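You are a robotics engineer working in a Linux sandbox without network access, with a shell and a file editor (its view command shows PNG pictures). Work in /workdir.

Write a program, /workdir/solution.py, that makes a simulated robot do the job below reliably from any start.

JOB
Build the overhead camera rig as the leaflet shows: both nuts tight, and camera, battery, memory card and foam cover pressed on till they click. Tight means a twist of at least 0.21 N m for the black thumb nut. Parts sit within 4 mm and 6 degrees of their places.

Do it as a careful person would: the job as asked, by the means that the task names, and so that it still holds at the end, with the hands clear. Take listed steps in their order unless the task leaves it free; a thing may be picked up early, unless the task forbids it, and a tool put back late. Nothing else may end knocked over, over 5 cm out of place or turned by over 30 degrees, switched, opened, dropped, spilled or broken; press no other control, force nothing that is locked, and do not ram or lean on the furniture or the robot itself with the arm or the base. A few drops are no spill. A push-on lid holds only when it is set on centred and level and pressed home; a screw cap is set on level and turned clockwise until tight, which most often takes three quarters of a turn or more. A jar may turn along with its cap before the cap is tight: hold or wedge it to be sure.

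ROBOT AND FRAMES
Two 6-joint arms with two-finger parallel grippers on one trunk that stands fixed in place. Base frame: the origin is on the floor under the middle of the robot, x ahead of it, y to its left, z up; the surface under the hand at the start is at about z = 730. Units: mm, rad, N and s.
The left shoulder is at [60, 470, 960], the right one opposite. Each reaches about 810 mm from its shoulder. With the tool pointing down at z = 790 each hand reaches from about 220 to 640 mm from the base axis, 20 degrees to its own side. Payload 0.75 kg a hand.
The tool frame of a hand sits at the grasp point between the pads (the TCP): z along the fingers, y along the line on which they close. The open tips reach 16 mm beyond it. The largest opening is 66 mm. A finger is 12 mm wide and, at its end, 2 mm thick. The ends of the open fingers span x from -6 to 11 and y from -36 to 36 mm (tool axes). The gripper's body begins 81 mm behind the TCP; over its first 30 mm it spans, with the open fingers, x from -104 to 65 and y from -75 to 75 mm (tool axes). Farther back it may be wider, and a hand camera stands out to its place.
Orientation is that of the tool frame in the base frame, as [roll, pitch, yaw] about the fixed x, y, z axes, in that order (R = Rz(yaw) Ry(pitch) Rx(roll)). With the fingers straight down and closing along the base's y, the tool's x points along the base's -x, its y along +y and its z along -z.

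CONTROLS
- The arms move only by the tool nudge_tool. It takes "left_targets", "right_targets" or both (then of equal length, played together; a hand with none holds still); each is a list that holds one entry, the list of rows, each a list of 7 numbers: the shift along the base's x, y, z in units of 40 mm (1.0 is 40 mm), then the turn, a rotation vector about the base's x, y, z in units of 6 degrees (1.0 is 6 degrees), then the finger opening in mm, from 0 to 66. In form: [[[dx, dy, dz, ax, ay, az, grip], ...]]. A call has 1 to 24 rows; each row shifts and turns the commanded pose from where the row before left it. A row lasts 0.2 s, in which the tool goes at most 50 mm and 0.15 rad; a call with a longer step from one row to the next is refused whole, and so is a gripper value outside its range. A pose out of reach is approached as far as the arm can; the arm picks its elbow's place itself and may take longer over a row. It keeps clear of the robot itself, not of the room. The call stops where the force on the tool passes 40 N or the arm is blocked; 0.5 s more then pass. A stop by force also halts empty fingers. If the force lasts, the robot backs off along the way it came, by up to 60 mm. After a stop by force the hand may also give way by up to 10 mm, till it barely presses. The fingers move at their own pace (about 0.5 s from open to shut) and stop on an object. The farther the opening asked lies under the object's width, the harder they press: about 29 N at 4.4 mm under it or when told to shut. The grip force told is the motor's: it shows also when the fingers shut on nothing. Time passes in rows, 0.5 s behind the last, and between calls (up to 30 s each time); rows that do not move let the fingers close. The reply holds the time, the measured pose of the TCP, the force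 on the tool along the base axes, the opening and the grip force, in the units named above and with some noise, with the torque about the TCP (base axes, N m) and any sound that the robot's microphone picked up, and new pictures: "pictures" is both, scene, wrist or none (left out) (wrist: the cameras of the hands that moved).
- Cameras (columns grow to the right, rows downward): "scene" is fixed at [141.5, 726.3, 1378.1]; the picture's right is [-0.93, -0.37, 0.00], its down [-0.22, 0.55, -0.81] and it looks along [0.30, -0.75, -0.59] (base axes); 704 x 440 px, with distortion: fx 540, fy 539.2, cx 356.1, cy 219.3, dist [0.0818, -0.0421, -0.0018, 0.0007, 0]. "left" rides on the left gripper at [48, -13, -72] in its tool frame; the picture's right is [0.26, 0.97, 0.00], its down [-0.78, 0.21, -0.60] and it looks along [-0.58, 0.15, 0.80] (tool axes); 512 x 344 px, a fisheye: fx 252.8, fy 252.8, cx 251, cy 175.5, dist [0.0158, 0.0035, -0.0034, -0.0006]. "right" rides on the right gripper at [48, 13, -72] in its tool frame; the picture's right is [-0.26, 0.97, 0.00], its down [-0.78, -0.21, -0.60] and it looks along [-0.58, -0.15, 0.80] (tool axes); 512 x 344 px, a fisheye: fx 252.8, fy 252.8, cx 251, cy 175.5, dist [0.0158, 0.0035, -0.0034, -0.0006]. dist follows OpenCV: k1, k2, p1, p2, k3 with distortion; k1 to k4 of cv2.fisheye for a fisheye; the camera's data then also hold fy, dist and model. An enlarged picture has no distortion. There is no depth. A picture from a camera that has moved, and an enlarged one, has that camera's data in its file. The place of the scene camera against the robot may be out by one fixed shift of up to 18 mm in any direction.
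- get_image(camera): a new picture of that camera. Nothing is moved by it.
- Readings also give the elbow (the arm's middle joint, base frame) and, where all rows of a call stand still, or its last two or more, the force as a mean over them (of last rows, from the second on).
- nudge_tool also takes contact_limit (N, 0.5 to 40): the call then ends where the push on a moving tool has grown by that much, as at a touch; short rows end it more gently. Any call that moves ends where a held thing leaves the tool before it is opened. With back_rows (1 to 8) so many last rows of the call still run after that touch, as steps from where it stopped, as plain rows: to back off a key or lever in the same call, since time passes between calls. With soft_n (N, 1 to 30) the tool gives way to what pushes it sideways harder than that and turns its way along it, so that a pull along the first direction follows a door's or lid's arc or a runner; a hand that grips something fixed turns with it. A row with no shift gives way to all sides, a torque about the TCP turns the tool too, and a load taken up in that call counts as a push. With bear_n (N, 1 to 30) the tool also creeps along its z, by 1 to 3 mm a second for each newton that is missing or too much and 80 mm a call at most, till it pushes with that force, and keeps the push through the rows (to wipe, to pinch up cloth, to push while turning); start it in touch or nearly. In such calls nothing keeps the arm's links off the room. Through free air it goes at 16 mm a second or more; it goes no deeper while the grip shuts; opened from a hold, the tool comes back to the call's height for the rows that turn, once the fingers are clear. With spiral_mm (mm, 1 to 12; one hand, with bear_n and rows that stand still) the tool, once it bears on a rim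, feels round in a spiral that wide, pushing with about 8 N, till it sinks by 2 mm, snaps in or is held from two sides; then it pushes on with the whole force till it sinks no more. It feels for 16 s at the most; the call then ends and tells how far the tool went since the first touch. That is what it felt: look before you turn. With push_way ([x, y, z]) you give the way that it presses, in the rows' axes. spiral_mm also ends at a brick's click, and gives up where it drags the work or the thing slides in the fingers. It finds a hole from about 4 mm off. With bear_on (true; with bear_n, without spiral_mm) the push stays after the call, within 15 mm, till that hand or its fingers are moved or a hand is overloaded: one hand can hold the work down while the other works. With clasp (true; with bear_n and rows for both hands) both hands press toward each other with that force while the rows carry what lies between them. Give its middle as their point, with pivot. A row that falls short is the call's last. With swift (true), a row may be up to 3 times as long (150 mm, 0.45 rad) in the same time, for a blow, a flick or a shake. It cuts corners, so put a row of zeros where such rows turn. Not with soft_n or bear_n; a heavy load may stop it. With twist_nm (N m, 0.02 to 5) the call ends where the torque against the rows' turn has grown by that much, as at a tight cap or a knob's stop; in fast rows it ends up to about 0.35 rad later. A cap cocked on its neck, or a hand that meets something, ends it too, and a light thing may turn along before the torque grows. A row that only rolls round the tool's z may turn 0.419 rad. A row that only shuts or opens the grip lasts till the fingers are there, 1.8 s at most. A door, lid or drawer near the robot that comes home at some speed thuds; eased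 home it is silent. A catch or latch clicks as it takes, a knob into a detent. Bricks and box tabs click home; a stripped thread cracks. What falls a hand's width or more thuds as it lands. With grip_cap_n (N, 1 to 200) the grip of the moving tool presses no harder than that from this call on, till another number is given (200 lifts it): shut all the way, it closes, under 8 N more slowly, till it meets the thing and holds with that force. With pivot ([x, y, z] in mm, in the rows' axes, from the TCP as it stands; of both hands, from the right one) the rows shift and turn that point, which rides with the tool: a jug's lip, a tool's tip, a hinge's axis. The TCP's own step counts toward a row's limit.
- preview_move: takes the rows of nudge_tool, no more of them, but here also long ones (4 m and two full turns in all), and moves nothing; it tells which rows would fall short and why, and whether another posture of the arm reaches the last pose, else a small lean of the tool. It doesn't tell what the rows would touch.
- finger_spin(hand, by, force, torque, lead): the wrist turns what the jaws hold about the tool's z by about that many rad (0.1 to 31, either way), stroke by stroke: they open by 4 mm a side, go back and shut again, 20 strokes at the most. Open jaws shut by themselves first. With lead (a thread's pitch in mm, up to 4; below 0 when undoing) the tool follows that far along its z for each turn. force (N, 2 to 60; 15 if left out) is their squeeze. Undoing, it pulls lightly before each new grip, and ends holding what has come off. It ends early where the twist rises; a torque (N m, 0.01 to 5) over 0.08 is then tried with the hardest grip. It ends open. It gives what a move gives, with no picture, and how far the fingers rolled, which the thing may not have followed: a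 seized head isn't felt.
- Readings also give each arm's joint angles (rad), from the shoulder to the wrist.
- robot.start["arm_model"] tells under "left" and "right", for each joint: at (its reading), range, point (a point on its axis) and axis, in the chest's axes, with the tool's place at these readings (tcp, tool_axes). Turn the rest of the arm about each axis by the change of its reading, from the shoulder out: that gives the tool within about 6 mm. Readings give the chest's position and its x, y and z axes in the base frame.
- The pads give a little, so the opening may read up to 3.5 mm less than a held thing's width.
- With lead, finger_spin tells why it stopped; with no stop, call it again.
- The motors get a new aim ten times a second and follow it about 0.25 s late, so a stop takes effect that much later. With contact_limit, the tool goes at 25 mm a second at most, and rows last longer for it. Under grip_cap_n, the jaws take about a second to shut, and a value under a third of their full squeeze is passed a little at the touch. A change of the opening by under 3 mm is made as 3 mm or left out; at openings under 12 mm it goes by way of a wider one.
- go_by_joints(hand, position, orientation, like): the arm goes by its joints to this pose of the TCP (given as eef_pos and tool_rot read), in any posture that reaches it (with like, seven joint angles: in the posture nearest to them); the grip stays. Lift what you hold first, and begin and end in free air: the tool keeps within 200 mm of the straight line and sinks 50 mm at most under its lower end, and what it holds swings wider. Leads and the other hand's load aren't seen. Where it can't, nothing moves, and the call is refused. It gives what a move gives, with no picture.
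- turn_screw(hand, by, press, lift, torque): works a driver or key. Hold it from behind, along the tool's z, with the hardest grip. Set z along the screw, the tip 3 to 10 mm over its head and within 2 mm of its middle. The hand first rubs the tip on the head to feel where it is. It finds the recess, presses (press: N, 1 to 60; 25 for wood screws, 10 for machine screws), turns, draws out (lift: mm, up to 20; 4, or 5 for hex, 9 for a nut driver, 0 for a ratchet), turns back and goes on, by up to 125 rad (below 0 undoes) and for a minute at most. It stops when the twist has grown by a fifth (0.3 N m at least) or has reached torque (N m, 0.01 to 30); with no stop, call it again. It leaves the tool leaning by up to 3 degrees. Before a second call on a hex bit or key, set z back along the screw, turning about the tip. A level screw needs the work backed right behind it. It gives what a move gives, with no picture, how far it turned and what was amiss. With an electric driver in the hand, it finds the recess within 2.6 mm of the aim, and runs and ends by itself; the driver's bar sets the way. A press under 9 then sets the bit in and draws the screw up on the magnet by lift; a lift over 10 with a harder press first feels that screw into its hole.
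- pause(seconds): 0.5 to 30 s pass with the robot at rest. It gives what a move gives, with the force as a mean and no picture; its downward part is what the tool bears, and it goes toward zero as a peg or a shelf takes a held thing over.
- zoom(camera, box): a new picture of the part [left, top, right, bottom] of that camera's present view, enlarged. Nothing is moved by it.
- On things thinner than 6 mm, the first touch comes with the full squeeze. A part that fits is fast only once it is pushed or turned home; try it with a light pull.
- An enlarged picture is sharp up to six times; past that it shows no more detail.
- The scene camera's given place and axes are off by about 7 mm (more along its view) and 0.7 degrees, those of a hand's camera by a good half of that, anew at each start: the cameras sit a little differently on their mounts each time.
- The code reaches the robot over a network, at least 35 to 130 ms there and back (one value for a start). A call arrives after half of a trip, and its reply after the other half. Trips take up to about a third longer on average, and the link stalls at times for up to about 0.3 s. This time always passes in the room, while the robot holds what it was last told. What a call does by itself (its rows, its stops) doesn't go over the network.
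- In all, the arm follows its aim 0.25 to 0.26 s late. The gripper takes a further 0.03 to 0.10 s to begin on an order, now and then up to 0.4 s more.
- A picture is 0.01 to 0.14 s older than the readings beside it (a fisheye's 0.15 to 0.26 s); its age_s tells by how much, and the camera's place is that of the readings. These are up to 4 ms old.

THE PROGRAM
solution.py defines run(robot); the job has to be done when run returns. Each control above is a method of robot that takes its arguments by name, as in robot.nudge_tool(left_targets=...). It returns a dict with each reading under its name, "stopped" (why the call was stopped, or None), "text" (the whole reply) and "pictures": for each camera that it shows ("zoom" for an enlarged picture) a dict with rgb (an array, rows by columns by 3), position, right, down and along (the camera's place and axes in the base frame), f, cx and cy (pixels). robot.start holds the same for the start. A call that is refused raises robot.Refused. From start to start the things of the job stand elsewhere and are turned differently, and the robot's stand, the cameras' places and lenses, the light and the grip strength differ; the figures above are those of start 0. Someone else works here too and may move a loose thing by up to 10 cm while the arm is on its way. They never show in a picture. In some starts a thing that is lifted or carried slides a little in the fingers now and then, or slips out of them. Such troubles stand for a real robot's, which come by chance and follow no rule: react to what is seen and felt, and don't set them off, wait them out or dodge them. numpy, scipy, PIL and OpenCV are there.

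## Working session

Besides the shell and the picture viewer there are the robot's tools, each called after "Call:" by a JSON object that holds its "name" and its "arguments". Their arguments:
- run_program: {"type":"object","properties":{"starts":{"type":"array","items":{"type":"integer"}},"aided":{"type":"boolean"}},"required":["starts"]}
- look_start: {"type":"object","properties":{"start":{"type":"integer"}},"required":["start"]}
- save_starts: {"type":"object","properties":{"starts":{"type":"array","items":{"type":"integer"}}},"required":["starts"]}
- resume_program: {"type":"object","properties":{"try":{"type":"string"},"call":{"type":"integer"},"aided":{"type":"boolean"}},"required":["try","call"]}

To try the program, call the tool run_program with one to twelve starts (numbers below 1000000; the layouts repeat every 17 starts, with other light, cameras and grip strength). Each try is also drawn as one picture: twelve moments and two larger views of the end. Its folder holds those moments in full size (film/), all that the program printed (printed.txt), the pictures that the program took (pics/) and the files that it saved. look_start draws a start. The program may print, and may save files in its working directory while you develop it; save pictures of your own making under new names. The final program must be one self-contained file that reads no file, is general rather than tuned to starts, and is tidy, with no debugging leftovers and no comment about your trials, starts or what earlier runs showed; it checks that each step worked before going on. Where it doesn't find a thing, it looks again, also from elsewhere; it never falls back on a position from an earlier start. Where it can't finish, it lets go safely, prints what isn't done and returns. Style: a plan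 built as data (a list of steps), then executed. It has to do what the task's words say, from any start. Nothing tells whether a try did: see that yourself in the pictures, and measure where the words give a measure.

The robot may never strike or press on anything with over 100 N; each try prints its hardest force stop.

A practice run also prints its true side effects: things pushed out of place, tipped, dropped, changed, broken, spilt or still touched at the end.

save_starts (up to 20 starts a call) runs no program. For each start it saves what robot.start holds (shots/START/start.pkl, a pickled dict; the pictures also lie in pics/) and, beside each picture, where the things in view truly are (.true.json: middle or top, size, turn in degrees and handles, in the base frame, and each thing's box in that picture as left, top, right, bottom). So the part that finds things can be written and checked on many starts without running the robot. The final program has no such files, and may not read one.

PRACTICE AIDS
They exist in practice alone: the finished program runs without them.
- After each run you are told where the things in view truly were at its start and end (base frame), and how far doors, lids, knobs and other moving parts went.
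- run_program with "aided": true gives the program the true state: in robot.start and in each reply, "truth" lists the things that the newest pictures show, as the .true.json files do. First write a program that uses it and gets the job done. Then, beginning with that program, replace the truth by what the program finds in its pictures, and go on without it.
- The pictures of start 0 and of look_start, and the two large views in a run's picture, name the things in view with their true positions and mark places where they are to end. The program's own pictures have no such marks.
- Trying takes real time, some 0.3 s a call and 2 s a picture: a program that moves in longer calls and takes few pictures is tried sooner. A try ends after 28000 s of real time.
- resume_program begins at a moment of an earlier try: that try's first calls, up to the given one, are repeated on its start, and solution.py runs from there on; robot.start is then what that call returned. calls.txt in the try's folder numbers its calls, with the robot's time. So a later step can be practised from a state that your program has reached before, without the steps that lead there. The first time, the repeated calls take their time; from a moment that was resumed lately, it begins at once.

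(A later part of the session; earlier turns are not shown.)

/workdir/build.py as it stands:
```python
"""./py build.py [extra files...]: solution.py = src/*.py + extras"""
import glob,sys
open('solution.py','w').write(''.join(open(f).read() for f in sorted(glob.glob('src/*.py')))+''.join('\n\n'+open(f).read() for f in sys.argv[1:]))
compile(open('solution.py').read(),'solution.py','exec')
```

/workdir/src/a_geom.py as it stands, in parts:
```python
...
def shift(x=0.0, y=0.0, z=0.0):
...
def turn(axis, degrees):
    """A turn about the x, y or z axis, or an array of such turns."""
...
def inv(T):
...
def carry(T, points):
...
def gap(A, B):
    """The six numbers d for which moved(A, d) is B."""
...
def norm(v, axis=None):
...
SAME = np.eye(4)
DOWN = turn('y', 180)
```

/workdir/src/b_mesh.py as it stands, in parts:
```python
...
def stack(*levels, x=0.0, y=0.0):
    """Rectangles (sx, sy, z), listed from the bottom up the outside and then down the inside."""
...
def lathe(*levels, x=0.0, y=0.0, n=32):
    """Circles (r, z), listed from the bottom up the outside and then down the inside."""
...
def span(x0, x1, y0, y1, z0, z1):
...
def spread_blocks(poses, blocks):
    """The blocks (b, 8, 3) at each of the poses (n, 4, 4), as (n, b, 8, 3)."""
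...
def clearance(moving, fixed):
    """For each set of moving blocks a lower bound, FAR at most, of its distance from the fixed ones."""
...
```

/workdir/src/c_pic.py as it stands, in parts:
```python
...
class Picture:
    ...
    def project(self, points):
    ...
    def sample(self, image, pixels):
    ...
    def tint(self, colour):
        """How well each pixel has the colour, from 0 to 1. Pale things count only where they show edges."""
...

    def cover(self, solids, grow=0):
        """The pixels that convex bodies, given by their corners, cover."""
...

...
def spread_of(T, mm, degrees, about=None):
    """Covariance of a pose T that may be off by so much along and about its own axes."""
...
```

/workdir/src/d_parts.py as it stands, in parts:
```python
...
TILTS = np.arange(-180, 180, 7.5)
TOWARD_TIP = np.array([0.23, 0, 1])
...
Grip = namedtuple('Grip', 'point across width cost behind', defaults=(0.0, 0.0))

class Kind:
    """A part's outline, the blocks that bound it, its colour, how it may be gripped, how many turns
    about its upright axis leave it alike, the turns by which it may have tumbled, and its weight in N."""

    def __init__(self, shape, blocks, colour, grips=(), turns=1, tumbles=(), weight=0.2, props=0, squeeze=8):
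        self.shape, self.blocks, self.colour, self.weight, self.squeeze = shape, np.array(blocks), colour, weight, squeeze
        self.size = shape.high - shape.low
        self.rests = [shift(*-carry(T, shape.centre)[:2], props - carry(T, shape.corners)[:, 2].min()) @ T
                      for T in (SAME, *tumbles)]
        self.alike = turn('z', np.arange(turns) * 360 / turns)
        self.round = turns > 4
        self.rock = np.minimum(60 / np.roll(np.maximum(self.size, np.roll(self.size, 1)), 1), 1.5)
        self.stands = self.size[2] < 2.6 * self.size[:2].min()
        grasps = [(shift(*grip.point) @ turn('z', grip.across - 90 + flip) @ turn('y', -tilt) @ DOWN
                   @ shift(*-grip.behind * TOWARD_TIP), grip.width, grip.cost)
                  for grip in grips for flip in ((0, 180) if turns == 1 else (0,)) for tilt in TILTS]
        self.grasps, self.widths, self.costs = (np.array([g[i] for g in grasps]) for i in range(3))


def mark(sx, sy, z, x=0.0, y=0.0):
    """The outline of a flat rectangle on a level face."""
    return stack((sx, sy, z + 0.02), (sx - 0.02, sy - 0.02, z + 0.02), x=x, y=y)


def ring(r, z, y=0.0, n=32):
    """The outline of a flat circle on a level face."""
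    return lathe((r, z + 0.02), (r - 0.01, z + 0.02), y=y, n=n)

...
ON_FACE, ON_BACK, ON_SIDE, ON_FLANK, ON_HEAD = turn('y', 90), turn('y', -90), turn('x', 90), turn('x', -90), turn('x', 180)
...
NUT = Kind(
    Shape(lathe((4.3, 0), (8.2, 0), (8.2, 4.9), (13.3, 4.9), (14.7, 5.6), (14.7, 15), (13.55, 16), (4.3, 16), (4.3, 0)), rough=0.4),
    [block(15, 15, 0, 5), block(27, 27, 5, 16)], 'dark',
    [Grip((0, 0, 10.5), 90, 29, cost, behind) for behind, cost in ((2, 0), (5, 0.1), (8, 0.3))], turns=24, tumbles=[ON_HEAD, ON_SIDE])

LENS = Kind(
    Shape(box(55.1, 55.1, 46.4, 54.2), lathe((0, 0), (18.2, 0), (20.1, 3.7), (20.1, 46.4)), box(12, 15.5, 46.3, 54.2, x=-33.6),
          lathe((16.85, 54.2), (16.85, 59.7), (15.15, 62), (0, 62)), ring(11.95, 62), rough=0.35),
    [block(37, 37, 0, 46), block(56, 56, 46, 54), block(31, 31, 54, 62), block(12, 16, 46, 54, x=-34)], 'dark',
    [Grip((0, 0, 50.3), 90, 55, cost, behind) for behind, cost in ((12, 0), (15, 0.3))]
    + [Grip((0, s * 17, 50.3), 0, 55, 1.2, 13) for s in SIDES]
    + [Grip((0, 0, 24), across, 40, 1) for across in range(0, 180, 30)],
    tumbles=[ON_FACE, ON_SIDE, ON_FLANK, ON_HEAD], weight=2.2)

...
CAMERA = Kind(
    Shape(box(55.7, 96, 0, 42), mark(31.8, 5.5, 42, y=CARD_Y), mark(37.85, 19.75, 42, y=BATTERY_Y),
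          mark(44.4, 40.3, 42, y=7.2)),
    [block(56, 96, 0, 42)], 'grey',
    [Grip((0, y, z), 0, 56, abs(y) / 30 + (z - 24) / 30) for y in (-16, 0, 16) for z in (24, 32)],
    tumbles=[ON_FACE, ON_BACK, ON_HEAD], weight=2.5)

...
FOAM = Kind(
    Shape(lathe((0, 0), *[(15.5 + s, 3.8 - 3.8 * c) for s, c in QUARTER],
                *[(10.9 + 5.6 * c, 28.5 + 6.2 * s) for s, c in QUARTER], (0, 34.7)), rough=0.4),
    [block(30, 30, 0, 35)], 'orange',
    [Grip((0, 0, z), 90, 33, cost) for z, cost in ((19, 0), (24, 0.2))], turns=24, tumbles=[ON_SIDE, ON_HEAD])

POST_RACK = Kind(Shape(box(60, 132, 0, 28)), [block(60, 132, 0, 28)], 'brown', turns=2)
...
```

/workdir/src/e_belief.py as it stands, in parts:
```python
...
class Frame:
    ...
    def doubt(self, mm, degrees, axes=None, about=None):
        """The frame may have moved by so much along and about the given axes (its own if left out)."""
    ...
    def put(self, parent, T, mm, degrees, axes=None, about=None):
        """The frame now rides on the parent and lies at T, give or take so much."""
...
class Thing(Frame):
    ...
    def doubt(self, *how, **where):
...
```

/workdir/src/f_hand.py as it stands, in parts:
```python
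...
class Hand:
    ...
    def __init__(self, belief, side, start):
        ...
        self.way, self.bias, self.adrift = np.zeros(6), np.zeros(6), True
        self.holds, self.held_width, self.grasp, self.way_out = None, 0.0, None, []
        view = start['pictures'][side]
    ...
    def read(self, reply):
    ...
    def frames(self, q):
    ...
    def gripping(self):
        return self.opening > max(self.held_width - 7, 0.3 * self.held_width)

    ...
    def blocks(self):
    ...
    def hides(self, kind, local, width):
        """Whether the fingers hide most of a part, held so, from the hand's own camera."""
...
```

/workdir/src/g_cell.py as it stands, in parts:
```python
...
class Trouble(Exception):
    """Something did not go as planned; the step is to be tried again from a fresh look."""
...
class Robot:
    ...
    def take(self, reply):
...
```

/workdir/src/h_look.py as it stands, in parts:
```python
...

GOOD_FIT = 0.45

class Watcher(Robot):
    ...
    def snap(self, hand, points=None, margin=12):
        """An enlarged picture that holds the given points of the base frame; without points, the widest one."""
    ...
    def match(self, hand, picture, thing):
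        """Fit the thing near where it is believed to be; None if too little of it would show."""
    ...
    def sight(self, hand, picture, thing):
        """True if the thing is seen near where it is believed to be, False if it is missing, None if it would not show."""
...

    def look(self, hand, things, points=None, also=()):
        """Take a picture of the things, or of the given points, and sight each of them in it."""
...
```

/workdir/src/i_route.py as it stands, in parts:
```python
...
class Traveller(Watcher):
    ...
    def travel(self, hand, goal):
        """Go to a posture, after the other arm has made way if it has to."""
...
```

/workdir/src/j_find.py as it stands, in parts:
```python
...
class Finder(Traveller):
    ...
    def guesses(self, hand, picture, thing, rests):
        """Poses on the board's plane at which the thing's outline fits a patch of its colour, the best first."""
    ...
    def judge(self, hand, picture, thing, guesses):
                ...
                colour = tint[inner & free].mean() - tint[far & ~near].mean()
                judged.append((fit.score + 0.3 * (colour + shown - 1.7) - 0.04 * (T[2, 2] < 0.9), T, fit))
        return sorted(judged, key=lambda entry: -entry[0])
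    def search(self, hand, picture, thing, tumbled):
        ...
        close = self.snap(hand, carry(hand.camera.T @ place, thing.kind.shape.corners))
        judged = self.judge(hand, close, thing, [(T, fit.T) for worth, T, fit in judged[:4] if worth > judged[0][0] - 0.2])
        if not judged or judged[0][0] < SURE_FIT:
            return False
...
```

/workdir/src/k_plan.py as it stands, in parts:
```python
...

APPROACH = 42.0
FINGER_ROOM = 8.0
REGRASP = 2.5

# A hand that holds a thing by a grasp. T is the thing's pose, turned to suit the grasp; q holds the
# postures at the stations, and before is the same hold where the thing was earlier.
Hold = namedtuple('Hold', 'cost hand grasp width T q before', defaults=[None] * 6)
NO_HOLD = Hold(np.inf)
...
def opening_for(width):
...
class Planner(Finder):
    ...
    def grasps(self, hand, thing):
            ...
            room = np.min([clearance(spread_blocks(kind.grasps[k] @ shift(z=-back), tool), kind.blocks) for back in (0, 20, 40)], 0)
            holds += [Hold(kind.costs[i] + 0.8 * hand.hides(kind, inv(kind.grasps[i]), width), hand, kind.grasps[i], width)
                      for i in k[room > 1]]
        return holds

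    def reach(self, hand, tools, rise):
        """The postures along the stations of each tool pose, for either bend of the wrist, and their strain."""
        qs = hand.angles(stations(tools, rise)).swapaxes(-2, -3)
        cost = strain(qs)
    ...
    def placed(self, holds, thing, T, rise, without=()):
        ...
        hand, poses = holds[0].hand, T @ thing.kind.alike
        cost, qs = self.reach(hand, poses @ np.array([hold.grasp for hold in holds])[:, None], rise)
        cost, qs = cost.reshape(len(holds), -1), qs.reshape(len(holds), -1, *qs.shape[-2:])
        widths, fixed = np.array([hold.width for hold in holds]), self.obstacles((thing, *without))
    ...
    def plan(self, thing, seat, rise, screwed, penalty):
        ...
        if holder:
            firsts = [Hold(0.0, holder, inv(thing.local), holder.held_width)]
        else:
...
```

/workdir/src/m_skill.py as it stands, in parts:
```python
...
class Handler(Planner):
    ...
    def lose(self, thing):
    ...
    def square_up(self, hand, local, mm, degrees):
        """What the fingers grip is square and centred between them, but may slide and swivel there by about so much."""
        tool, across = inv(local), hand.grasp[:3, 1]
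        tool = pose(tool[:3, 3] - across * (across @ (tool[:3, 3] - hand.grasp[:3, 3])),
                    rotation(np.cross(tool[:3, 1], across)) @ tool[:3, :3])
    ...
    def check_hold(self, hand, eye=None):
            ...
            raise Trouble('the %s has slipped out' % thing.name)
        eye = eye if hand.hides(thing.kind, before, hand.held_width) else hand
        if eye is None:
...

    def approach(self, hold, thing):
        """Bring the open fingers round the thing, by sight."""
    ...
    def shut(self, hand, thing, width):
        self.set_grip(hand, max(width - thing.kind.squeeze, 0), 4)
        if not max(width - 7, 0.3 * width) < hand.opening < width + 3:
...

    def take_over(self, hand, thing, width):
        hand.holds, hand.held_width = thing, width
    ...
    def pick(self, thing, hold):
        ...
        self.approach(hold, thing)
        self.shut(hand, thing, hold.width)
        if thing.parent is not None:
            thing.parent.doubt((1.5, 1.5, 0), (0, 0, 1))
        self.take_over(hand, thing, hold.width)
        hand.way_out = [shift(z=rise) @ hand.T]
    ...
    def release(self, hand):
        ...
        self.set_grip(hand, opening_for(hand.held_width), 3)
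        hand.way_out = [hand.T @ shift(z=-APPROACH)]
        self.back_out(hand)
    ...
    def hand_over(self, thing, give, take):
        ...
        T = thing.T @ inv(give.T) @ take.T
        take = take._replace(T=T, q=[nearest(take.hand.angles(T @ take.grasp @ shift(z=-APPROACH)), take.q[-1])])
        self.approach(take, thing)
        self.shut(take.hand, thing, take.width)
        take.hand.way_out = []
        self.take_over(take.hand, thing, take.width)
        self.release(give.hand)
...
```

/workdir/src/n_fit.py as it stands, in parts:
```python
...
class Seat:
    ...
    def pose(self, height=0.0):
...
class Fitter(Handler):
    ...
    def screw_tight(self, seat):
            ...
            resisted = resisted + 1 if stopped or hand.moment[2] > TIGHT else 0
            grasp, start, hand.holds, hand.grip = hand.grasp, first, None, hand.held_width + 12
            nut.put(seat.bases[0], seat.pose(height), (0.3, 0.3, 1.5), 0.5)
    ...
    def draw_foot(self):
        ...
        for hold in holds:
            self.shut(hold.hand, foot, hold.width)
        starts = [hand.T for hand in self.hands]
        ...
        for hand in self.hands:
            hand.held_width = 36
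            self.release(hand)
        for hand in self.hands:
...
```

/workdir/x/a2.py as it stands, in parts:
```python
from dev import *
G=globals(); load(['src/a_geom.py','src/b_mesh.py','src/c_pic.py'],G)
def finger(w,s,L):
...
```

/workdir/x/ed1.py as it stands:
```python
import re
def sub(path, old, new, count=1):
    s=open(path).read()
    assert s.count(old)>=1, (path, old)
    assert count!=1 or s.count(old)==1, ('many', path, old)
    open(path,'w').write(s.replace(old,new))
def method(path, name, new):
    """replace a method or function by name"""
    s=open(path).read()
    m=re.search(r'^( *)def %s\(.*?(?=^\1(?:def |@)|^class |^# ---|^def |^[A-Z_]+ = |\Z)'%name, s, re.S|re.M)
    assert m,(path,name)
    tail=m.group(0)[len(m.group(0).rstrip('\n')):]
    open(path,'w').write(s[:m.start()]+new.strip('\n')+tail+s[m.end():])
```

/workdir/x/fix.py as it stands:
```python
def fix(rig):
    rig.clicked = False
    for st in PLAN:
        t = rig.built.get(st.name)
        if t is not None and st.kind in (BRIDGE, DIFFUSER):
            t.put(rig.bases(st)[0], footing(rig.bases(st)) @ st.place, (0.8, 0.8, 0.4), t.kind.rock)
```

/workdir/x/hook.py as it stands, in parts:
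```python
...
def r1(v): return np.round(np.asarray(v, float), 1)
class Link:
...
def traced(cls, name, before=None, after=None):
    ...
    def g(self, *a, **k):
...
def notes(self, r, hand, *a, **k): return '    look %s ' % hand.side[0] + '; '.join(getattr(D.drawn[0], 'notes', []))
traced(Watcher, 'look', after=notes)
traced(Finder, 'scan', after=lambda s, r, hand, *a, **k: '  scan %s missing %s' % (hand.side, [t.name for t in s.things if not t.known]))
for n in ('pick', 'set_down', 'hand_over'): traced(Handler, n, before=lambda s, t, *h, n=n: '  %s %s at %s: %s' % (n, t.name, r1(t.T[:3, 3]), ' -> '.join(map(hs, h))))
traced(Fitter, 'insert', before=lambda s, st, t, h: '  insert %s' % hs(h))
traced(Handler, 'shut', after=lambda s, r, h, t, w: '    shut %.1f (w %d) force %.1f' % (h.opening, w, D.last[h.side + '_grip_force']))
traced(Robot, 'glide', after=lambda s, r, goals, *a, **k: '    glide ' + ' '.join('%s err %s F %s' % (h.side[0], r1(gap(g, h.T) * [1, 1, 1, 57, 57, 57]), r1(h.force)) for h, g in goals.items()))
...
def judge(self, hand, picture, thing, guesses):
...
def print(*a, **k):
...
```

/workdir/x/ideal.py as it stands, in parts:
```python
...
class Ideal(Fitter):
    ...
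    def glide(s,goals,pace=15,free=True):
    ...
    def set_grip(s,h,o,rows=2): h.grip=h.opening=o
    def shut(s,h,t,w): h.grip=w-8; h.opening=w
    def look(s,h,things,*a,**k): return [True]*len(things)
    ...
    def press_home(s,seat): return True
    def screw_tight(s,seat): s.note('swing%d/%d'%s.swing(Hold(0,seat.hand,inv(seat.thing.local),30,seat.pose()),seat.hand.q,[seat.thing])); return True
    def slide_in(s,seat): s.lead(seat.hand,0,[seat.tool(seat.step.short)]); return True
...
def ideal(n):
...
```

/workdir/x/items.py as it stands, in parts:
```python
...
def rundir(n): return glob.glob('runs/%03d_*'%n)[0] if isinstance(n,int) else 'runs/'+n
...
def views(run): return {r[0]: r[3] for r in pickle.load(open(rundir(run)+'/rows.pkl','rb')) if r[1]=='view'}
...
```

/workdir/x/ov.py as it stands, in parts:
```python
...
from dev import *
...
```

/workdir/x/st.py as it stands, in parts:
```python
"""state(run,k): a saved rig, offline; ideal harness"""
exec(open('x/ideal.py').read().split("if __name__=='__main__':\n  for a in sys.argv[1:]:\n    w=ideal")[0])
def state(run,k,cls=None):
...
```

View /workdir/v/m1.png

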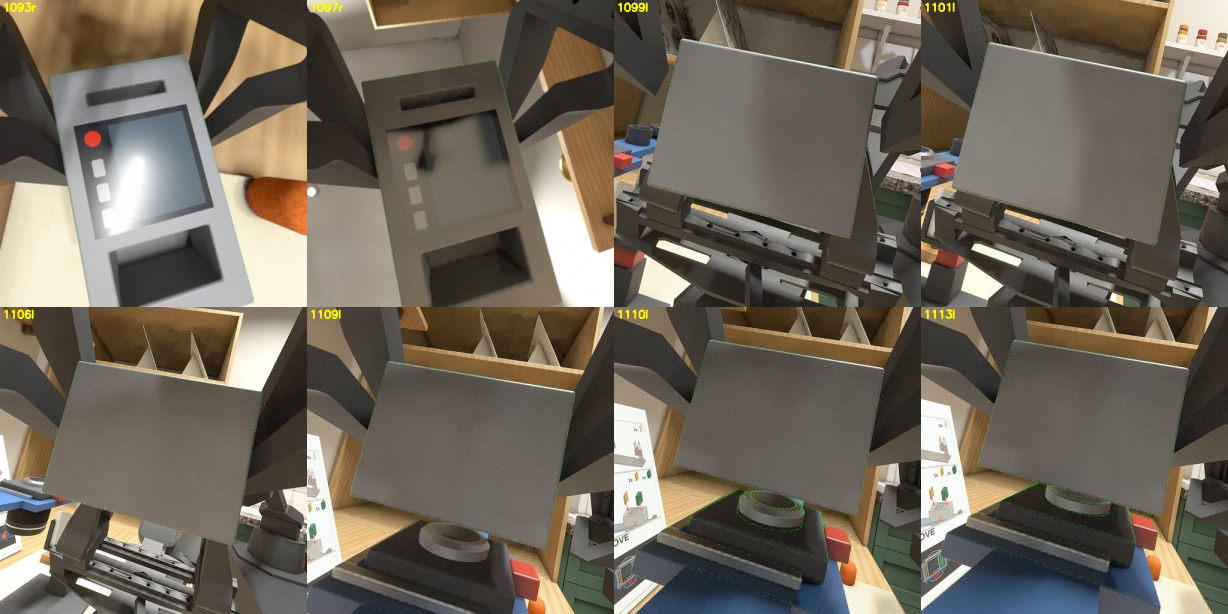

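```bash
cd /workdir && cat > x/ed2.py <<'EOF'
exec(open('x/ed1.py').read())
P='src/d_parts.py'; K='src/k_plan.py'; M='src/m_skill.py'; F='src/n_fit.py'
s=open(P).read(); a=s.index('class Kind:'); b=s.index('def mark(')
s=s[:a]+'''class Kind:
    """A part's outline, the blocks that bound it, its colour, how it may be gripped, how many turns about its upright
    axis leave it alike, the turns by which it may have tumbled, other poses in which it looks much the same,
    its weight in N, and the height of the props that it lies on."""

    def __init__(self, shape, blocks, colour, grips=(), turns=1, tumbles=(), twins=(), weight=0.2, props=0):
        self.shape, self.blocks, self.colour, self.twins, self.weight = shape, np.array(blocks), colour, twins, weight
        self.size = shape.high - shape.low
        self.rests = [shift(*-carry(T, shape.centre)[:2], props - carry(T, shape.corners)[:, 2].min()) @ T
                      for T in (SAME, *tumbles)]
        self.alike = turn('z', np.arange(turns) * 360 / turns)
        self.round = turns > 4
        self.rock = np.minimum(60 / np.roll(np.maximum(self.size, np.roll(self.size, 1)), 1), 1.5)
        self.stands = self.size[2] < 2.6 * self.size[:2].min()
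        grasps = [(shift(*grip.point) @ turn('z', grip.across - 90 + flip) @ turn('y', -tilt) @ DOWN
                   @ shift(*-grip.behind * TOWARD_TIP), grip.width, grip.cost)
                  for grip in grips for flip in ((0, 180) if turns == 1 else (0,)) for tilt in TILTS]
        self.grasps, self.widths, self.costs = (np.array([g[i] for g in grasps]) for i in range(3))

    def standoff(self, grasps, width):
        """For each grasp, how far back the fingertips are clear of the part even if the hand is off to one side."""
        tips = np.array([span(-5, 10, -width / 2, width / 2, 0, 16)])
        near = [clearance(spread_blocks(grasps @ shift(z=-back), tips), self.blocks) < 6 for back in (36, 46, 56)]
        return 36 + 10 * np.sum(near, 0)


'''+s[b:]
open(P,'w').write(s)
sub(P, "turns=24, tumbles=[ON_HEAD, ON_SIDE])", "\n    turns=24, tumbles=[ON_HEAD, ON_SIDE], twins=[shift(z=16) @ ON_HEAD])")
sub(P, "(8, 0.3))], \n", "(8, 0.3))],\n")
sub(P, "ON_HEAD], weight=2.2)", "ON_HEAD], twins=turn('z', (90, 180, 270)), weight=2.2)")
sub(P, """          mark(44.4, 40.3, 42, y=7.2)),""", """          mark(44.4, 40.3, 42, y=7.2), lathe((17.99, -0.02), (18, -0.02))),""")
sub(P, """    [Grip((0, y, z), 0, 56, abs(y) / 30 + (z - 24) / 30) for y in (-16, 0, 16) for z in (24, 32)],
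    tumbles=[ON_FACE, ON_BACK, ON_HEAD], weight=2.5)""", """    [Grip((0, y, z), 0, 56, abs(y) / 30 + (z - 22) / 30, 10) for y in (-16, 0, 16) for z in (22, 30)],
    tumbles=[ON_FACE, ON_BACK, ON_HEAD], twins=[turn('z', 180), *shift(z=42) @ ON_HEAD @ turn('z', (0, 180))], weight=2.5)""")
sub(P, "turns=24, tumbles=[ON_SIDE, ON_HEAD])", "\n    turns=24, tumbles=[ON_SIDE, ON_HEAD], twins=[shift(z=34.7) @ ON_HEAD])")
sub(P, "(24, 0.2))], \n", "(24, 0.2))],\n")
sub(M, "width - thing.kind.squeeze", "width - 8")
# stand-off per hold
sub(K, "APPROACH = 42.0\n", "")
sub(K, """# A hand that holds a thing by a grasp. T is the thing's pose, turned to suit the grasp; q holds the
# postures at the stations, and before is the same hold where the thing was earlier.
Hold = namedtuple('Hold', 'cost hand grasp width T q before', defaults=[None] * 6)""",
"""# A hand that holds a thing by a grasp, and comes in from so far back. T is the thing's pose, turned to suit the grasp;
# q holds the postures at the stations, and before is the same hold where the thing was earlier.
Hold = namedtuple('Hold', 'cost hand grasp width back T q before', defaults=[None] * 7)""")
method(K, 'stations', '''
def stations(tools, rise, back):
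    """The tool's poses on the way up from a grasp, and last the one from which it comes in or to which it backs off."""
    heights = np.linspace(0, rise, int(rise / 30) + 2)
    return np.stack([shift(z=h) @ tools for h in heights] + [tools @ shift(z=-back / 2), tools @ shift(z=-back)], -3)
''')
sub(K, """            holds += [Hold(kind.costs[i] + 0.8 * hand.hides(kind, inv(kind.grasps[i]), width), hand, kind.grasps[i], width)
                      for i in k[room > 1]]
""", """            k = k[room > 1]
            holds += [Hold(cost + 0.8 * hand.hides(kind, inv(grasp), width), hand, grasp, width, back)
                      for cost, grasp, back in zip(kind.costs[k], kind.grasps[k], kind.standoff(kind.grasps[k], width))]
""")
sub(K, "def reach(self, hand, tools, rise):", "def reach(self, hand, tools, rise, back):")
sub(K, "stations(tools, rise)).swap", "stations(tools, rise, back)).swap")
sub(K, """        cost, qs = self.reach(hand, poses @ np.array([hold.grasp for hold in holds])[:, None], rise)
""", """        cost, qs = self.reach(hand, poses @ np.array([hold.grasp for hold in holds])[:, None], rise,
                              np.array([hold.back for hold in holds])[:, None])
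""")
sub(K, "[Hold(0.0, holder, inv(thing.local), holder.held_width)]", "[holder.hold._replace(cost=0.0, grasp=inv(thing.local))]")
# the hand keeps the hold by which it went in
H='src/f_hand.py'
sub(H, "self.holds, self.held_width, self.grasp, self.way_out = None, 0.0, None, []", "self.holds, self.hold, self.way_out = None, None, []")
sub(H, "max(self.held_width - 7, 0.3 * self.held_width)", "max(self.hold.width - 7, 0.3 * self.hold.width)")
for f in ('src/h_look.py', M, F):
    s=open(f).read().replace('            hand.held_width = 36\n','').replace('hand.held_width','hand.hold.width'); open(f,'w').write(s)
sub(M, "hand.grasp[:3, 1]", "hand.hold.grasp[:3, 1]")
sub(M, "hand.grasp[:3, 3]", "hand.hold.grasp[:3, 3]")
sub(F, "Hold(0, hand, hand.grasp, hand.hold.width, seat.pose())", "hand.hold._replace(T=seat.pose())")
sub(F, "= hand.grasp, first, None", "= hand.hold.grasp, first, None")
method(M, 'approach', '''
    def home_in(self, hand, goal, mm):
        """Go to a pose, and make up for what the arm falls short of it; gives how far off it still is."""
        for _ in range(3):
            self.glide({hand: goal}, 9)
            off = norm(gap(hand.T, goal)[:3])
            if not mm < off < 7:
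                break
        return off

    def approach(self, hold, thing):
        """Bring the open fingers round the thing, by sight."""
        hand, planned = hold.hand, hold.T @ hold.grasp
        grasp = inv(thing.T) @ planned
        hand.hold, hand.grip = hold._replace(grasp=grasp, before=None), opening_for(hold.width)
        self.travel(hand, hold.q[-1])
        self.inspect(hand, thing, twins=True)
        if norm(gap(planned, thing.T @ grasp) * (1, 1, 1, 50, 50, 50)) > 9:
            raise Trouble('the %s lies otherwise than it seemed to' % thing.name)
        self.home_in(hand, thing.T @ grasp @ shift(z=4 - hold.back), 2.5)
        self.inspect(hand, thing)
        hand.way_out = [thing.T @ grasp @ shift(z=-hold.back)]
        if self.home_in(hand, thing.T @ grasp, 1.6) > 3:
            thing.doubt(3, 4, about=thing.centre)
            raise Trouble('the fingers do not get round the %s' % thing.name)
''')
method(M, 'shut', '''
    def shut(self, hand, thing):
        width = hand.hold.width
        self.set_grip(hand, max(width - 8, 0), 4)
        if not hand.gripping or hand.opening > width + 3:
            hand.grip = opening_for(width)
            thing.doubt(3, 4, about=thing.centre)
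            raise Trouble('the fingers did not shut on the %s' % thing.name)
''')
method(M, 'take_over', '''
    def take_over(self, hand, thing):
        hand.holds = thing
        self.square_up(hand, inv(hand.T) @ thing.T, 1.2, 2.5)
''')
sub(M, "self.shut(hand, thing, hold.width)", "self.shut(hand, thing)")
sub(M, "self.take_over(hand, thing, hold.width)", "self.take_over(hand, thing)")
sub(M, "self.shut(take.hand, thing, take.width)", "self.shut(take.hand, thing)")
sub(M, "self.take_over(take.hand, thing, take.width)", "self.take_over(take.hand, thing)")
sub(F, "self.shut(hold.hand, foot, hold.width)", "self.shut(hold.hand, foot)")
sub(M, "hand.T @ shift(z=-APPROACH)", "hand.T @ shift(z=-hand.hold.back)")
sub(M, "take.grasp @ shift(z=-APPROACH)", "take.grasp @ shift(z=-take.back)")
method(M, 'inspect', '''
    def inspect(self, hand, thing, twins=False):
        """Look at a loose thing close by, and tell it from its look-alike poses if asked; if it is not there, it is lost."""
        for _ in range(2):
            picture = self.snap(hand, thing.blocks.reshape(-1, 3))
            if twins and thing.parent is None:
                self.tell_apart(hand, picture, thing)
            if self.sight(hand, picture, thing) is not False:
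                return
            thing.doubt(4, 4, about=thing.centre)
        if thing.parent not in self.hands:
            self.lose(thing)
        raise Trouble('the %s is not where it was' % thing.name)
''')
sub('src/h_look.py', "    def look(self, hand, things", '''    def tell_apart(self, hand, picture, thing):
        """Believe a loose thing to lie in a look-alike pose if that fits the picture clearly better."""
        believed, worth = thing.local, []
        for twin in (SAME, *thing.kind.twins) if len(thing.kind.twins) else ():
            thing.local = believed @ twin
            fit = self.match(hand, picture, thing)
            worth.append(((fit.score if fit else 0) + TWIN_MARGIN * (twin is SAME), thing.local))
        thing.local = max(worth, key=lambda entry: entry[0], default=(0, believed))[1]
        if thing.local[:3, :3].ravel() @ believed[:3, :3].ravel() < 2:
            thing.put(None, thing.local, 2, 2)

    def look(self, hand, things''')
sub('src/h_look.py', "GOOD_FIT = 0.45", "GOOD_FIT, TWIN_MARGIN = 0.45, 0.06")
sub('src/j_find.py', """        judged = self.judge(hand, close, thing, [(T, fit.T) for worth, T, fit in judged[:4] if worth > judged[0][0] - 0.2])
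""", """        guesses = [(T, fit.T) for worth, T, fit in judged[:4] if worth > judged[0][0] - 0.2]
        judged = self.judge(hand, close, thing, guesses + [guesses[0] @ twin for twin in thing.kind.twins])
""")
sub('x/hook.py', "lambda s, r, h, t, w: '    shut %.1f (w %d) force %.1f' % (h.opening, w,", "lambda s, r, h, t: '    shut %.1f (w %d) force %.1f' % (h.opening, h.hold.width,")
sub('x/hook.py', "traced(Watcher, 'look', after=notes)", "traced(Watcher, 'look', after=notes)\ntraced(Handler, 'inspect', after=notes)\ntraced(Robot, 'drive', after=lambda s, r, paths, *a, **k: '    drive ' + ' '.join('%s %d err %s' % (h.side[0], len(q), r1(gap(h.frames(q[-1])[-1], h.T)[:3])) for h, q in paths.items()))")
sub('x/ideal.py', "def shut(s,h,t,w): h.grip=w-8; h.opening=w", "def shut(s,h,t): h.grip=h.hold.width-8; h.opening=h.hold.width\n    def inspect(s,*a,**k): pass")
sub('x/ideal.py', "Hold(0,seat.hand,inv(seat.thing.local),30,seat.pose())", "seat.hand.hold._replace(T=seat.pose())")
EOF
./py x/ed2.py; grep -n "APPROACH\|held_width\|hand.grasp\|squeeze" src/*; cat > x/tw.py <<'EOF'
from x.items import *
K={'nut':NUT,'lens':LENS,'camera':CAMERA,'foam':FOAM}
for run in (29,35,36,37,38,39):
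    V=views(run); log=open(rundir(run)+'/log.txt').read()
    import re
    for m in re.finditer(r'pick (nut|lens|camera|foam)[^\n]*\n[^\n]*?#(\d+) +look',log):
        c=int(m[2]); kind=K[m[1]]; pic=picture(run,c)
        T=min([T for k,T in V[c].items() if m[1] in k],key=lambda T:norm(T[:3,3]))
        out=[]
        for tw in (SAME,*kind.twins):
            P=T@tw; sp=spread_of(P,(1.5,1.5,1.5),1.5)
            out.append(pic.fit(kind.shape,P,2*sp).score)
        print(run,c,m[1],np.round(out,2))
EOF
./py x/tw.py; ls x | tr '\n' ' '
```

```text
src/k_plan.py:10:Hold = namedtuple('Hold', 'cost hand grasp width back T q before', defaults=[None] * 7)
35 470 nut [0.79 0.52]
36 690 nut [0.78 0.47]
36 1042 lens [0.79 0.73 0.74 0.75]
37 1041 lens [0.78 0.71 0.74 0.75]
37 1058 lens [0.87 0.83 0.83 0.82]
37 1091 camera [0.89 0.43 0.49 0.49]
38 1041 lens [0.78 0.73 0.78 0.75]
38 1075 camera [0.89 0.43 0.51 0.51]
39 1041 lens [0.8  0.72 0.76 0.75]
39 1076 camera [0.9  0.45 0.51 0.5 ]
39 1085 camera [0.5  0.49 0.77 0.44]
a1.py a10.py a11.py a12.py a13.py a14.py a15.py a16.py a2.py a3.py a4.py a5.py a6.py a7.py a8.py a9.py calib.pkl crop.py e1.py e2.py e3.py e_fine.py e_k.py e_nut.py e_parts.py e_rep.py ed1.py ed2.py fix.py held.py hook.py ideal.py items.py k.py kin.py lag.py lag2.py lib0.py m1.py m2.py m3.py n1.py n2.py n3.py n4.py ov.py p1.py probe.py q.py rp.py st.py t1.py t2.py t3.py t4.py t5.py t6.py t7.py true3.py tw.py why.py 
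```

```bash
cd /workdir && cat > x/ed2.py <<'EOF'
exec(open('x/ed1.py').read())
P='src/d_parts.py'
sub(P, """axis leave it alike, the turns by which it may have tumbled, other poses in which it looks much the same,
    its weight in N, and the height of the props that it lies on.\"\"\"

    def __init__(self, shape, blocks, colour, grips=(), turns=1, tumbles=(), twins=(), weight=0.2, props=0):
        self.shape, self.blocks, self.colour, self.twins, self.weight = shape, np.array(blocks), colour, twins, weight
""", """axis leave it alike, the turns by which it may have tumbled, other poses in which it looks much the same,
    where it has a red tab, its weight in N, and the height of the props that it lies on.\"\"\"

    def __init__(self, shape, blocks, colour, grips=(), turns=1, tumbles=(), twins=(), tab=None, weight=0.2, props=0):
        self.shape, self.blocks, self.colour = shape, np.array(blocks), colour
        self.twins, self.tab, self.weight = twins, tab, weight
""")
sub(P, "twins=turn('z', (90, 180, 270)), weight", "twins=turn('z', (90, 180, 270)), tab=(-34.5, 0, 51), weight")
sub('src/c_pic.py', "    def cover(self, solids", '''    def tab_bonus(self, kind, T):
        """What a pose gains if the picture is red where the part then has its red tab."""
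        return 0.0 if kind.tab is None else 0.2 * self.sample(self.tint('red'), self.project(carry(T, [kind.tab])))[0]

    def cover(self, solids''')
sub('src/h_look.py', "worth.append(((fit.score if fit else 0) + TWIN_MARGIN * (twin is SAME), thing.local))",
 "score = fit.score + picture.tab_bonus(thing.kind, fit.T) if fit else 0\n            worth.append((score + TWIN_MARGIN * (twin is SAME), thing.local))")
sub('src/j_find.py', "judged.append((fit.score + 0.3 * (colour + shown - 1.7) - 0.04 * (T[2, 2] < 0.9), T, fit))",
 "bonus = picture.tab_bonus(thing.kind, fit.T) - TWIN_MARGIN * (T[2, 2] < 0.9)\n                judged.append((fit.score + 0.3 * (colour + shown - 1.7) + bonus, T, fit))")
sub('x/tw.py', "out.append(pic.fit(kind.shape,P,2*sp).score)", "f=pic.fit(kind.shape,P,2*sp); out.append(f.score+pic.tab_bonus(kind,f.T))")
EOF
./py x/ed2.py; ./py x/tw.py | grep lens; (./py x/ideal.py 3 0 4 6 > v/a.txt &  ./py x/ideal.py 11 13 15 2 > v/b.txt; wait); cat v/a.txt v/b.txt
```

```text
36 1042 lens [0.99 0.73 0.74 0.75]
37 1041 lens [0.98 0.71 0.74 0.75]
37 1058 lens [1.07 0.83 0.83 0.82]
38 1041 lens [0.98 0.73 0.78 0.75]
39 1041 lens [1.   0.72 0.76 0.75]
3 cpu 18s rows 1424 foot [518. -70.]->[518. -70.] | lp:l75 c0.2 | rp:l-68 ~r90 c0.1 | ls:l-8 _ l53 c0.7 | rs:r-23 _ r53 c0.7 | llp:l38 c0.3 | rlp:l23 _ r38 c0.2 | ld:l53 c0.7 | rd:l38 ~r68 c0.4 | b:r-15 c0.6 | ln:l-45 c2.7 swing30/-30 | rn:r0 c1.1 swing90/-36 | l:r-52 c0.4 | c:r-37 c0.3 | mc:r60 c0.4 | b:r68 c0.4 | m:r23 c0.1 | fc:r-37 c0.1
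0 cpu 32s rows 1563 foot [506. -33.]->[506. -33.] | lp:l23 c0.1 | rp:l-23 ~r90 c0.2 | ls:l0 _ l53 c0.7 | rs:l-30 _ r60 c0.2 | llp:l38 c0.3 | rlp:l8 _ r45 c0.2 | ld:l53 c0.7 | rd:l38 ~r68 c0.4 | b:r-23 c0.4 | ln:r0 _ l-37 c1.8 swing30/-42 | rn:r-8 c1.1 swing24/-90 | l:r-52 c0.4 | c:r45 c0.2 | mc:r68 c0.4 | b:r-52 c0.2 | m:r30 c0.1 | fc:r-37 c0.1
4 cpu 35s rows 1539 foot [568. -20.]->[529. -30.] | lp:l75 c0.2 | rp:l38 ~r98 c0.2 | ls:l60 c0.3 | rs:l-30 _ r-52 c1.3 | llp:l-8 _ l45 c0.2 | rlp:l-8 _ r68 c0.2 ROUTE-FAIL(4s) | ld:l60 c0.5 | rd:l45 ~r68 c0.4 | b:r-30 c0.6 | ln:r0 _ l-45 c2.3 swing24/-36 | rn:r-8 c1.5 swing84/-18 | l:r45 c0.6 | c:r45 c0.5 | mc:r68 c0.5 | b:r68 c0.4 | m:r30 c0.1 | fc:r-45 c0.2
6 cpu 31s rows 1519 foot [518. -20.]->[497. -41.] | lp:l83 c0.1 | rp:l-68 ~r90 c0.1 | ls:l15 _ l53 c0.7 | rs:r-8 _ r53 c0.7 | llp:l45 c0.2 | rlp:l-15 _ r45 c0.2 | ld:l53 c0.7 | rd:l30 ~r75 c0.3 | b:r-23 c0.3 | ln:r0 _ l-45 c2.0 swing42/-30 | rn:r0 c1.1 swing36/-90 | l:r-37 c0.5 | c:r-30 c0.5 | mc:r60 c0.5 | b:r-52 c0.2 | m:r23 c0.1 | fc:r-37 c0.1
11 cpu 17s rows 1272 foot [568. -12.]->[533. -32.] | lp:l83 c0.2 | rp:l38 ~r98 c0.2 | ls:l53 c0.7 | rs:r60 c0.3 | llp:l23 c1.8 | rlp:l15 ~r75 c0.2 | ld:l60 c0.5 | rd:l45 ~r68 c0.4 | b:r-30 c0.6 | ln:l-45 c2.3 swing30/-36 | rn:r-8 c1.7 swing78/-18 | l:r45 c0.7 | c:r53 c0.4 | mc:r68 c0.6 | b:r68 c0.4 | m:r30 c0.1 | fc:r-37 c0.2
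13 cpu 29s rows 1406 foot [564. -63.]->[524. -63.] | lp:l75 c0.2 | rp:l-68 ~r90 c0.2 | ls:l53 c0.8 | rs:l-23 _ r53 c0.7 | llp:l-8 _ l45 c0.5 | rlp:l8 _ r38 c0.2 | ld:l53 c0.6 | rd:l38 ~r75 c0.3 | b:r-23 c0.3 | ln:r0 _ l-45 c2.7 swing36/-24 | rn:r0 c1.0 swing42/-90 | l:r-37 c0.5 | c:r-37 c0.2 | mc:r68 c0.5 | b:r68 c0.4 | m:r23 c0.1 | fc:r-45 c0.1
15 cpu 29s rows 1335 foot [576. -67.]->[536. -67.] | lp:l75 c0.2 | rp:l-30 ~r98 c0.2 | ls:l53 c0.8 | rs:r53 c0.7 | llp:l-8 _ l53 c0.4 | rlp:l8 _ r38 c0.2 | ld:l53 c0.7 | rd:l45 ~r68 c0.4 | b:r-23 c0.4 | ln:r0 _ l-45 c3.2 swing30/-24 | rn:r-8 c1.1 swing24/-90 | l:r-37 c0.6 | c:r-37 c0.3 | mc:r68 c0.4 | b:r68 c0.4 | m:r30 c0.1 | fc:r-37 c0.1
2 cpu 22s rows 1405 foot [610. -53.]->[570. -53.] | lp:l75 c0.2 | rp:l38 ~r98 c0.4 | ls:l60 c0.3 | rs:r53 c0.7 | llp:l-8 _ l53 c0.3 | rlp:l38 ~r75 c0.2 | ld:l60 c0.5 | rd:l45 ~r68 c0.4 | b:r38 c0.8 | ln:r0 _ l-45 c3.2 swing24/-30 | rn:r-37 c2.1 swing48/-24 | l:r-15 _ r-52 c0.5 | c:r53 c0.8 | mc:r68 c0.6 | b:r68 c0.4 | m:r38 c0.2 | fc:r38 c0.2
```

```bash
cd /workdir && ./py build.py x/hook.py x/fix.py
```

```text
(no output)
```

Call:
{"name": "resume_program", "arguments": {"try": "036_start3", "call": 1039}}

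```text
start 3: the program ran to its end; ended at 1659 s after 105 calls; force stops 0; side effects: og card is still touched; picture: runs/040_start3/film.png
truly, at the start (base frame, mm): rig foot middle [518.0, -70.0, 769.0], turned -90.0 degrees; rig post middle [588.0, 260.0, 854.0], turned -90.0 degrees; spacer sleeve middle [284.0, -42.0, 760.0], turned 157.0 degrees; light panel middle [482.0, 164.0, 767.0], turned 142.0 degrees; diffuser middle [363.0, 281.0, 778.0], turned -90.0 degrees; rig post middle [588.0, 180.0, 854.0], turned -90.0 degrees; spacer sleeve middle [290.0, -98.0, 760.0], turned 158.0 degrees; light panel middle [487.0, 282.0, 767.0], turned -76.0 degrees; diffuser middle [363.0, 231.0, 778.0], turned -90.0 degrees; camera bridge middle [368.0, -70.0, 769.0], turned -90.0 degrees; camera lens middle [482.0, -305.0, 773.0], turned -90.0 degrees; microphone middle [588.0, -310.0, 784.0], turned -90.0 degrees; black thumb nut middle [297.0, -174.0, 750.0], turned 136.0 degrees; black thumb nut middle [296.0, -320.0, 750.0], turned 163.0 degrees; film camera middle [480.0, -451.0, 763.0], turned 111.0 degrees; camera battery middle [588.0, -410.0, 771.0], turned -90.0 degrees
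truly, at the end (base frame, mm): rig foot middle [518.0, -70.0, 769.0], turned -90.0 degrees; rig post middle [518.0, 80.0, 859.0], turned -91.0 degrees; spacer sleeve middle [518.0, 80.0, 815.0], turned 180.0 degrees; light panel middle [518.0, -204.0, 858.0], turned 88.0 degrees; diffuser middle [518.0, 39.0, 869.0], turned -91.0 degrees; rig post middle [518.0, -220.0, 859.0], turned 178.0 degrees; spacer sleeve middle [518.0, -219.0, 815.0], turned -91.0 degrees; light panel middle [518.0, 64.0, 858.0], turned -91.0 degrees; diffuser middle [519.0, -178.0, 869.0], turned -92.0 degrees; camera bridge middle [518.0, -70.0, 955.0], turned -90.0 degrees; camera lens middle [511.0, -69.0, 942.0], turned -90.0 degrees; microphone middle [588.0, -310.0, 784.0], turned -90.0 degrees; black thumb nut middle [518.0, 80.0, 958.0], turned 115.0 degrees; black thumb nut middle [518.0, -220.0, 958.0], turned 9.0 degrees; film camera middle [517.0, -72.0, 988.0], turned -90.0 degrees; memory card middle [517.0, -37.0, 1019.0], turned -90.0 degrees
trouble: the memory card has moved in the fingers
trouble: no way is seen to bring the memory card to its place
trouble: no way is seen to bring the memory card to its place
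^^^^^^^^^^^^^^^^^^^^^^^^^^^^^^^^^^^^^^^^^^^^^^^^^^^^^^^^
  File "solution.py", line 2164, in carry_out
    raise Lost('gave up after repeated trouble')
<run_path>.Lost: gave up after repeated trouble
```

```bash
cd /workdir; grep "drive\|seen h\|pressed" runs/040_start3/log.txt | head -14 | cut -c1-120; sed -n '/STEP 15/,$p' runs/040_start3/log.txt | cut -c1-170 | head -64
```

```text
1527.1 #1040     drive r 18 err [ 1.5  1.5 -1.2]
1547.3 #1052     drive r 51 err [ 1.3 -0.1  3.6]
1552.3 #1053     drive l 20 err [ 1.4  1.8 -3.2]
1565.0 #1075    seen height 0.0 off [-1.3 -0.7 -0.   0.4 -0.  -0.4] bridge 0.73 (2.8,0.2); lens 0.67 (1.3,0.4)
1570.9 #1076     drive r 16 err [-2.4 -1.3 -2.7]
1586.8 #1086     drive r 35 err [ 0.  -0.9  5. ]
1589.0 #1087     drive l 7 err [ 0.9  0.4 -1.7]
1604.5 #1106    pressed True to 1.7 error [1.23 0.83]
1607.3 #1110    seen height 0.9 off [-0.3 -1.9  0.9  0.3 -0.1  0.4] camera 0.77 (2.0,0.4)
1617.1 #1112     drive r 37 err [-0.5 -0.8  1.8]
1629.5 #1121     drive l 25 err [-0.   1.2 -1.8]
1636.8 #1123     drive r 27 err [ 0.8 -0.3  1.4]
1644.0 #1125     drive l 29 err [-0.2 -1.  -1.5]
1607.3 #1110 STEP 15 memory card cpu 8
1607.3 #1110   pick memory card at [ 583.7 -362.   747.7]: right tilt 60 at [ 0.  0. 38.] w4 cost 0.8
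1617.1 #1112     drive r 37 err [-0.5 -0.8  1.8]
1617.1 #1113     look r memory card 0.79 (1.0,0.6)
1618.1 #1114     glide r err [-0.8 -1.2  1.  -0.2  0.1 -0.1] F [-2.2  0.2  2.1]
1618.1 #1115     look r memory card 0.74 (0.3,0.2)
1619.6 #1116     glide r err [ 0.4  1.1  0.1  0.  -0.  -0.2] F [-1.9 -1.   1. ]
1621.2 #1117     shut 2.9 (w 4) force 33.0
1623.0 #1118     glide r err [ 0.2  0.8 -0.3  0.   0.1  0.2] F [ 2.2  1.1 -3.4]
1623.0 #1119     hold r open 2.9 0.87 0.88 moved [0.  1.4 0.1] [-0.  -0.2 -3.1]
1623.0 #1119   insert right tilt 61 at [ 0.8 -0.2 34.9] w4 cost 0.8
1629.5 #1121     drive l 25 err [-0.   1.2 -1.8]
1636.8 #1123     drive r 27 err [ 0.8 -0.3  1.4]
1644.0 #1125     drive l 29 err [-0.2 -1.  -1.5]
1644.0 #1126     hold r open 2.9 0.90 0.91 moved [-0.   0.1  0.1] [ 0.5 -0.1 -0.2]
1644.0 #1127     look r memory card 0.90 (0.1,0.1); camera 0.63 (0.6,0.5)
1644.0 #1128     look l memory card 0.70 (4.0,0.6); camera 0.79 (2.0,0.4); bridge 0.78 (1.5,0.4)
1644.0 #1128    watch h 12.0 error [2.03 0.39]
1645.6 #1129     glide r err [ 1.1 -1.1  0.4  0.1 -0.1  0. ] F [ 0.4 -0.2  0.1]
1645.6 #1130     look r memory card 0.84 (0.0,0.1); camera 0.61 (0.9,0.1)
1645.6 #1131     look l memory card 0.64 (0.3,0.2); camera 0.79 (0.2,0.1); bridge 0.75 (0.3,0.1)
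1645.6 #1131    watch h 8.0 error [1.5  0.18]
1646.8 #1132     glide r err [ 0.1  0.2 -1.  -0.   0.   0.2] F [ 0.  -0.7  1.5]
1646.8 #1133     look r memory card 0.86 (0.0,0.0); camera 0.63 (0.4,0.0)
1646.8 #1134     look l memory card 0.61 (0.8,0.1); camera 0.74 (0.2,0.1); bridge 0.74 (0.0,0.1)
1646.8 #1134    watch h 3.8 error [0.45 0.34]
1646.8 #1134    slide from 29.8 error [0.45 0.34]
1646.8 #1134    lowest 7.0
1647.9 #1135     lead1 z 1038.2 err [ 1.  -0.1  1.4  0.3 -0.  -0.4] F [ 0.3 -0.3  1.4] M [-0.01  0.03 -0.02]
1648.7 #1136     lead1 z 1034.7 err [ 0.3 -0.   0.8 -0.1  0.2 -0. ] F [-0.4  0.6  1.6] M [-0.06  0.03 -0.07]
1649.5 #1137     lead1 z 1031.2 err [ 0.4 -0.3  1.2  0.1 -0.   0. ] F [0.7 1.5 3.6] M [-0.03  0.   -0.07]
1650.3 #1138     lead1 z 1027.7 err [ 0.4 -0.1  3.5  0.1 -0.2  0.2] F [-0.1  0.2  2.1] M [-0.01  0.   -0.1 ]
1651.3 #1139     lead1 z 1018.9 err [ 0.8 -0.1  9.   0.3 -0.7  0.2] F [-1.3 -0.1  5.9] M [-0.04  0.07 -0.08]
1653.5 #1140     lead8 z 1027.9 err [ 0.1  0.1 -0.3 -0.1 -0.2 -0.2] F [-3.5 -4.7  3.7] M [0.   0.03 0.05]
1655.7 #1141     lead8 z 1027.9 err [-0.3  0.1 -0.4 -0.   0.2 -0.4] F [-1.8 -1.7  4.2] M [-0.04 -0.02 -0.01]
1657.8 #1142     lead8 z 1027.9 err [-0.9  0.1 -0.8  0.2 -0.   0. ] F [-1.3 -2.9  2. ] M [ 0.01 -0.1   0.09]
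1657.8 #1142    slid False to 15.2 error [0.3  0.21]
1658.8 #1143     glide r err [  0.3  -1.6 -12.5  -0.4   1.   -0.7] F [ 0.9 -1.1 -6.5]
1658.8 #1144     hold r open 2.9 0.59 0.60 0.63 0.53 0.42 0.39 0.43 0.34 0.59 0.34 0.77 moved [ 0.1 86.4  0.1] [ -8.2  -0.4 -14.8]
1658.8 #1144 PRINT trouble: the memory card has moved in the fingers
1658.8 #1144 PRINT trouble: no way is seen to bring the memory card to its place
1658.8 #1144 PRINT trouble: no way is seen to bring the memory card to its place
1658.8 #1144 Traceback (most recent call last):
  File "solution.py", line 2313, in run
    carry_out(rig, *([rig.survey], [rig.draw_foot])[k] if k < 0 else (rig.mount, PLAN[k]))
    ~~~~~~~~~^^^^^^^^^^^^^^^^^^^^^^^^^^^^^^^^^^^^^^^^^^^^^^^^^^^^^^^^^^^^^^^^^^^^^^^^^^^^^
  File "solution.py", line 2164, in carry_out
    raise Lost('gave up after repeated trouble')
<run_path>.Lost: gave up after repeated trouble
```

```bash
cd /workdir && ./py x/ov.py 40 3 0.8 1119 1127 1128 1133 1134 1144; ls runs/040_start3/film | tail -4; ls start0/pics v pics | head -30
```

```text
08_1602s.png
09_1659s.png
10_1659s.png
11_1659s.png
pics:

start0/pics:
000_left.json
000_left.png
000_right.json
000_right.png
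000_scene.json
000_scene.png

v:
a.txt
b.txt
m1.png
m2.png
```

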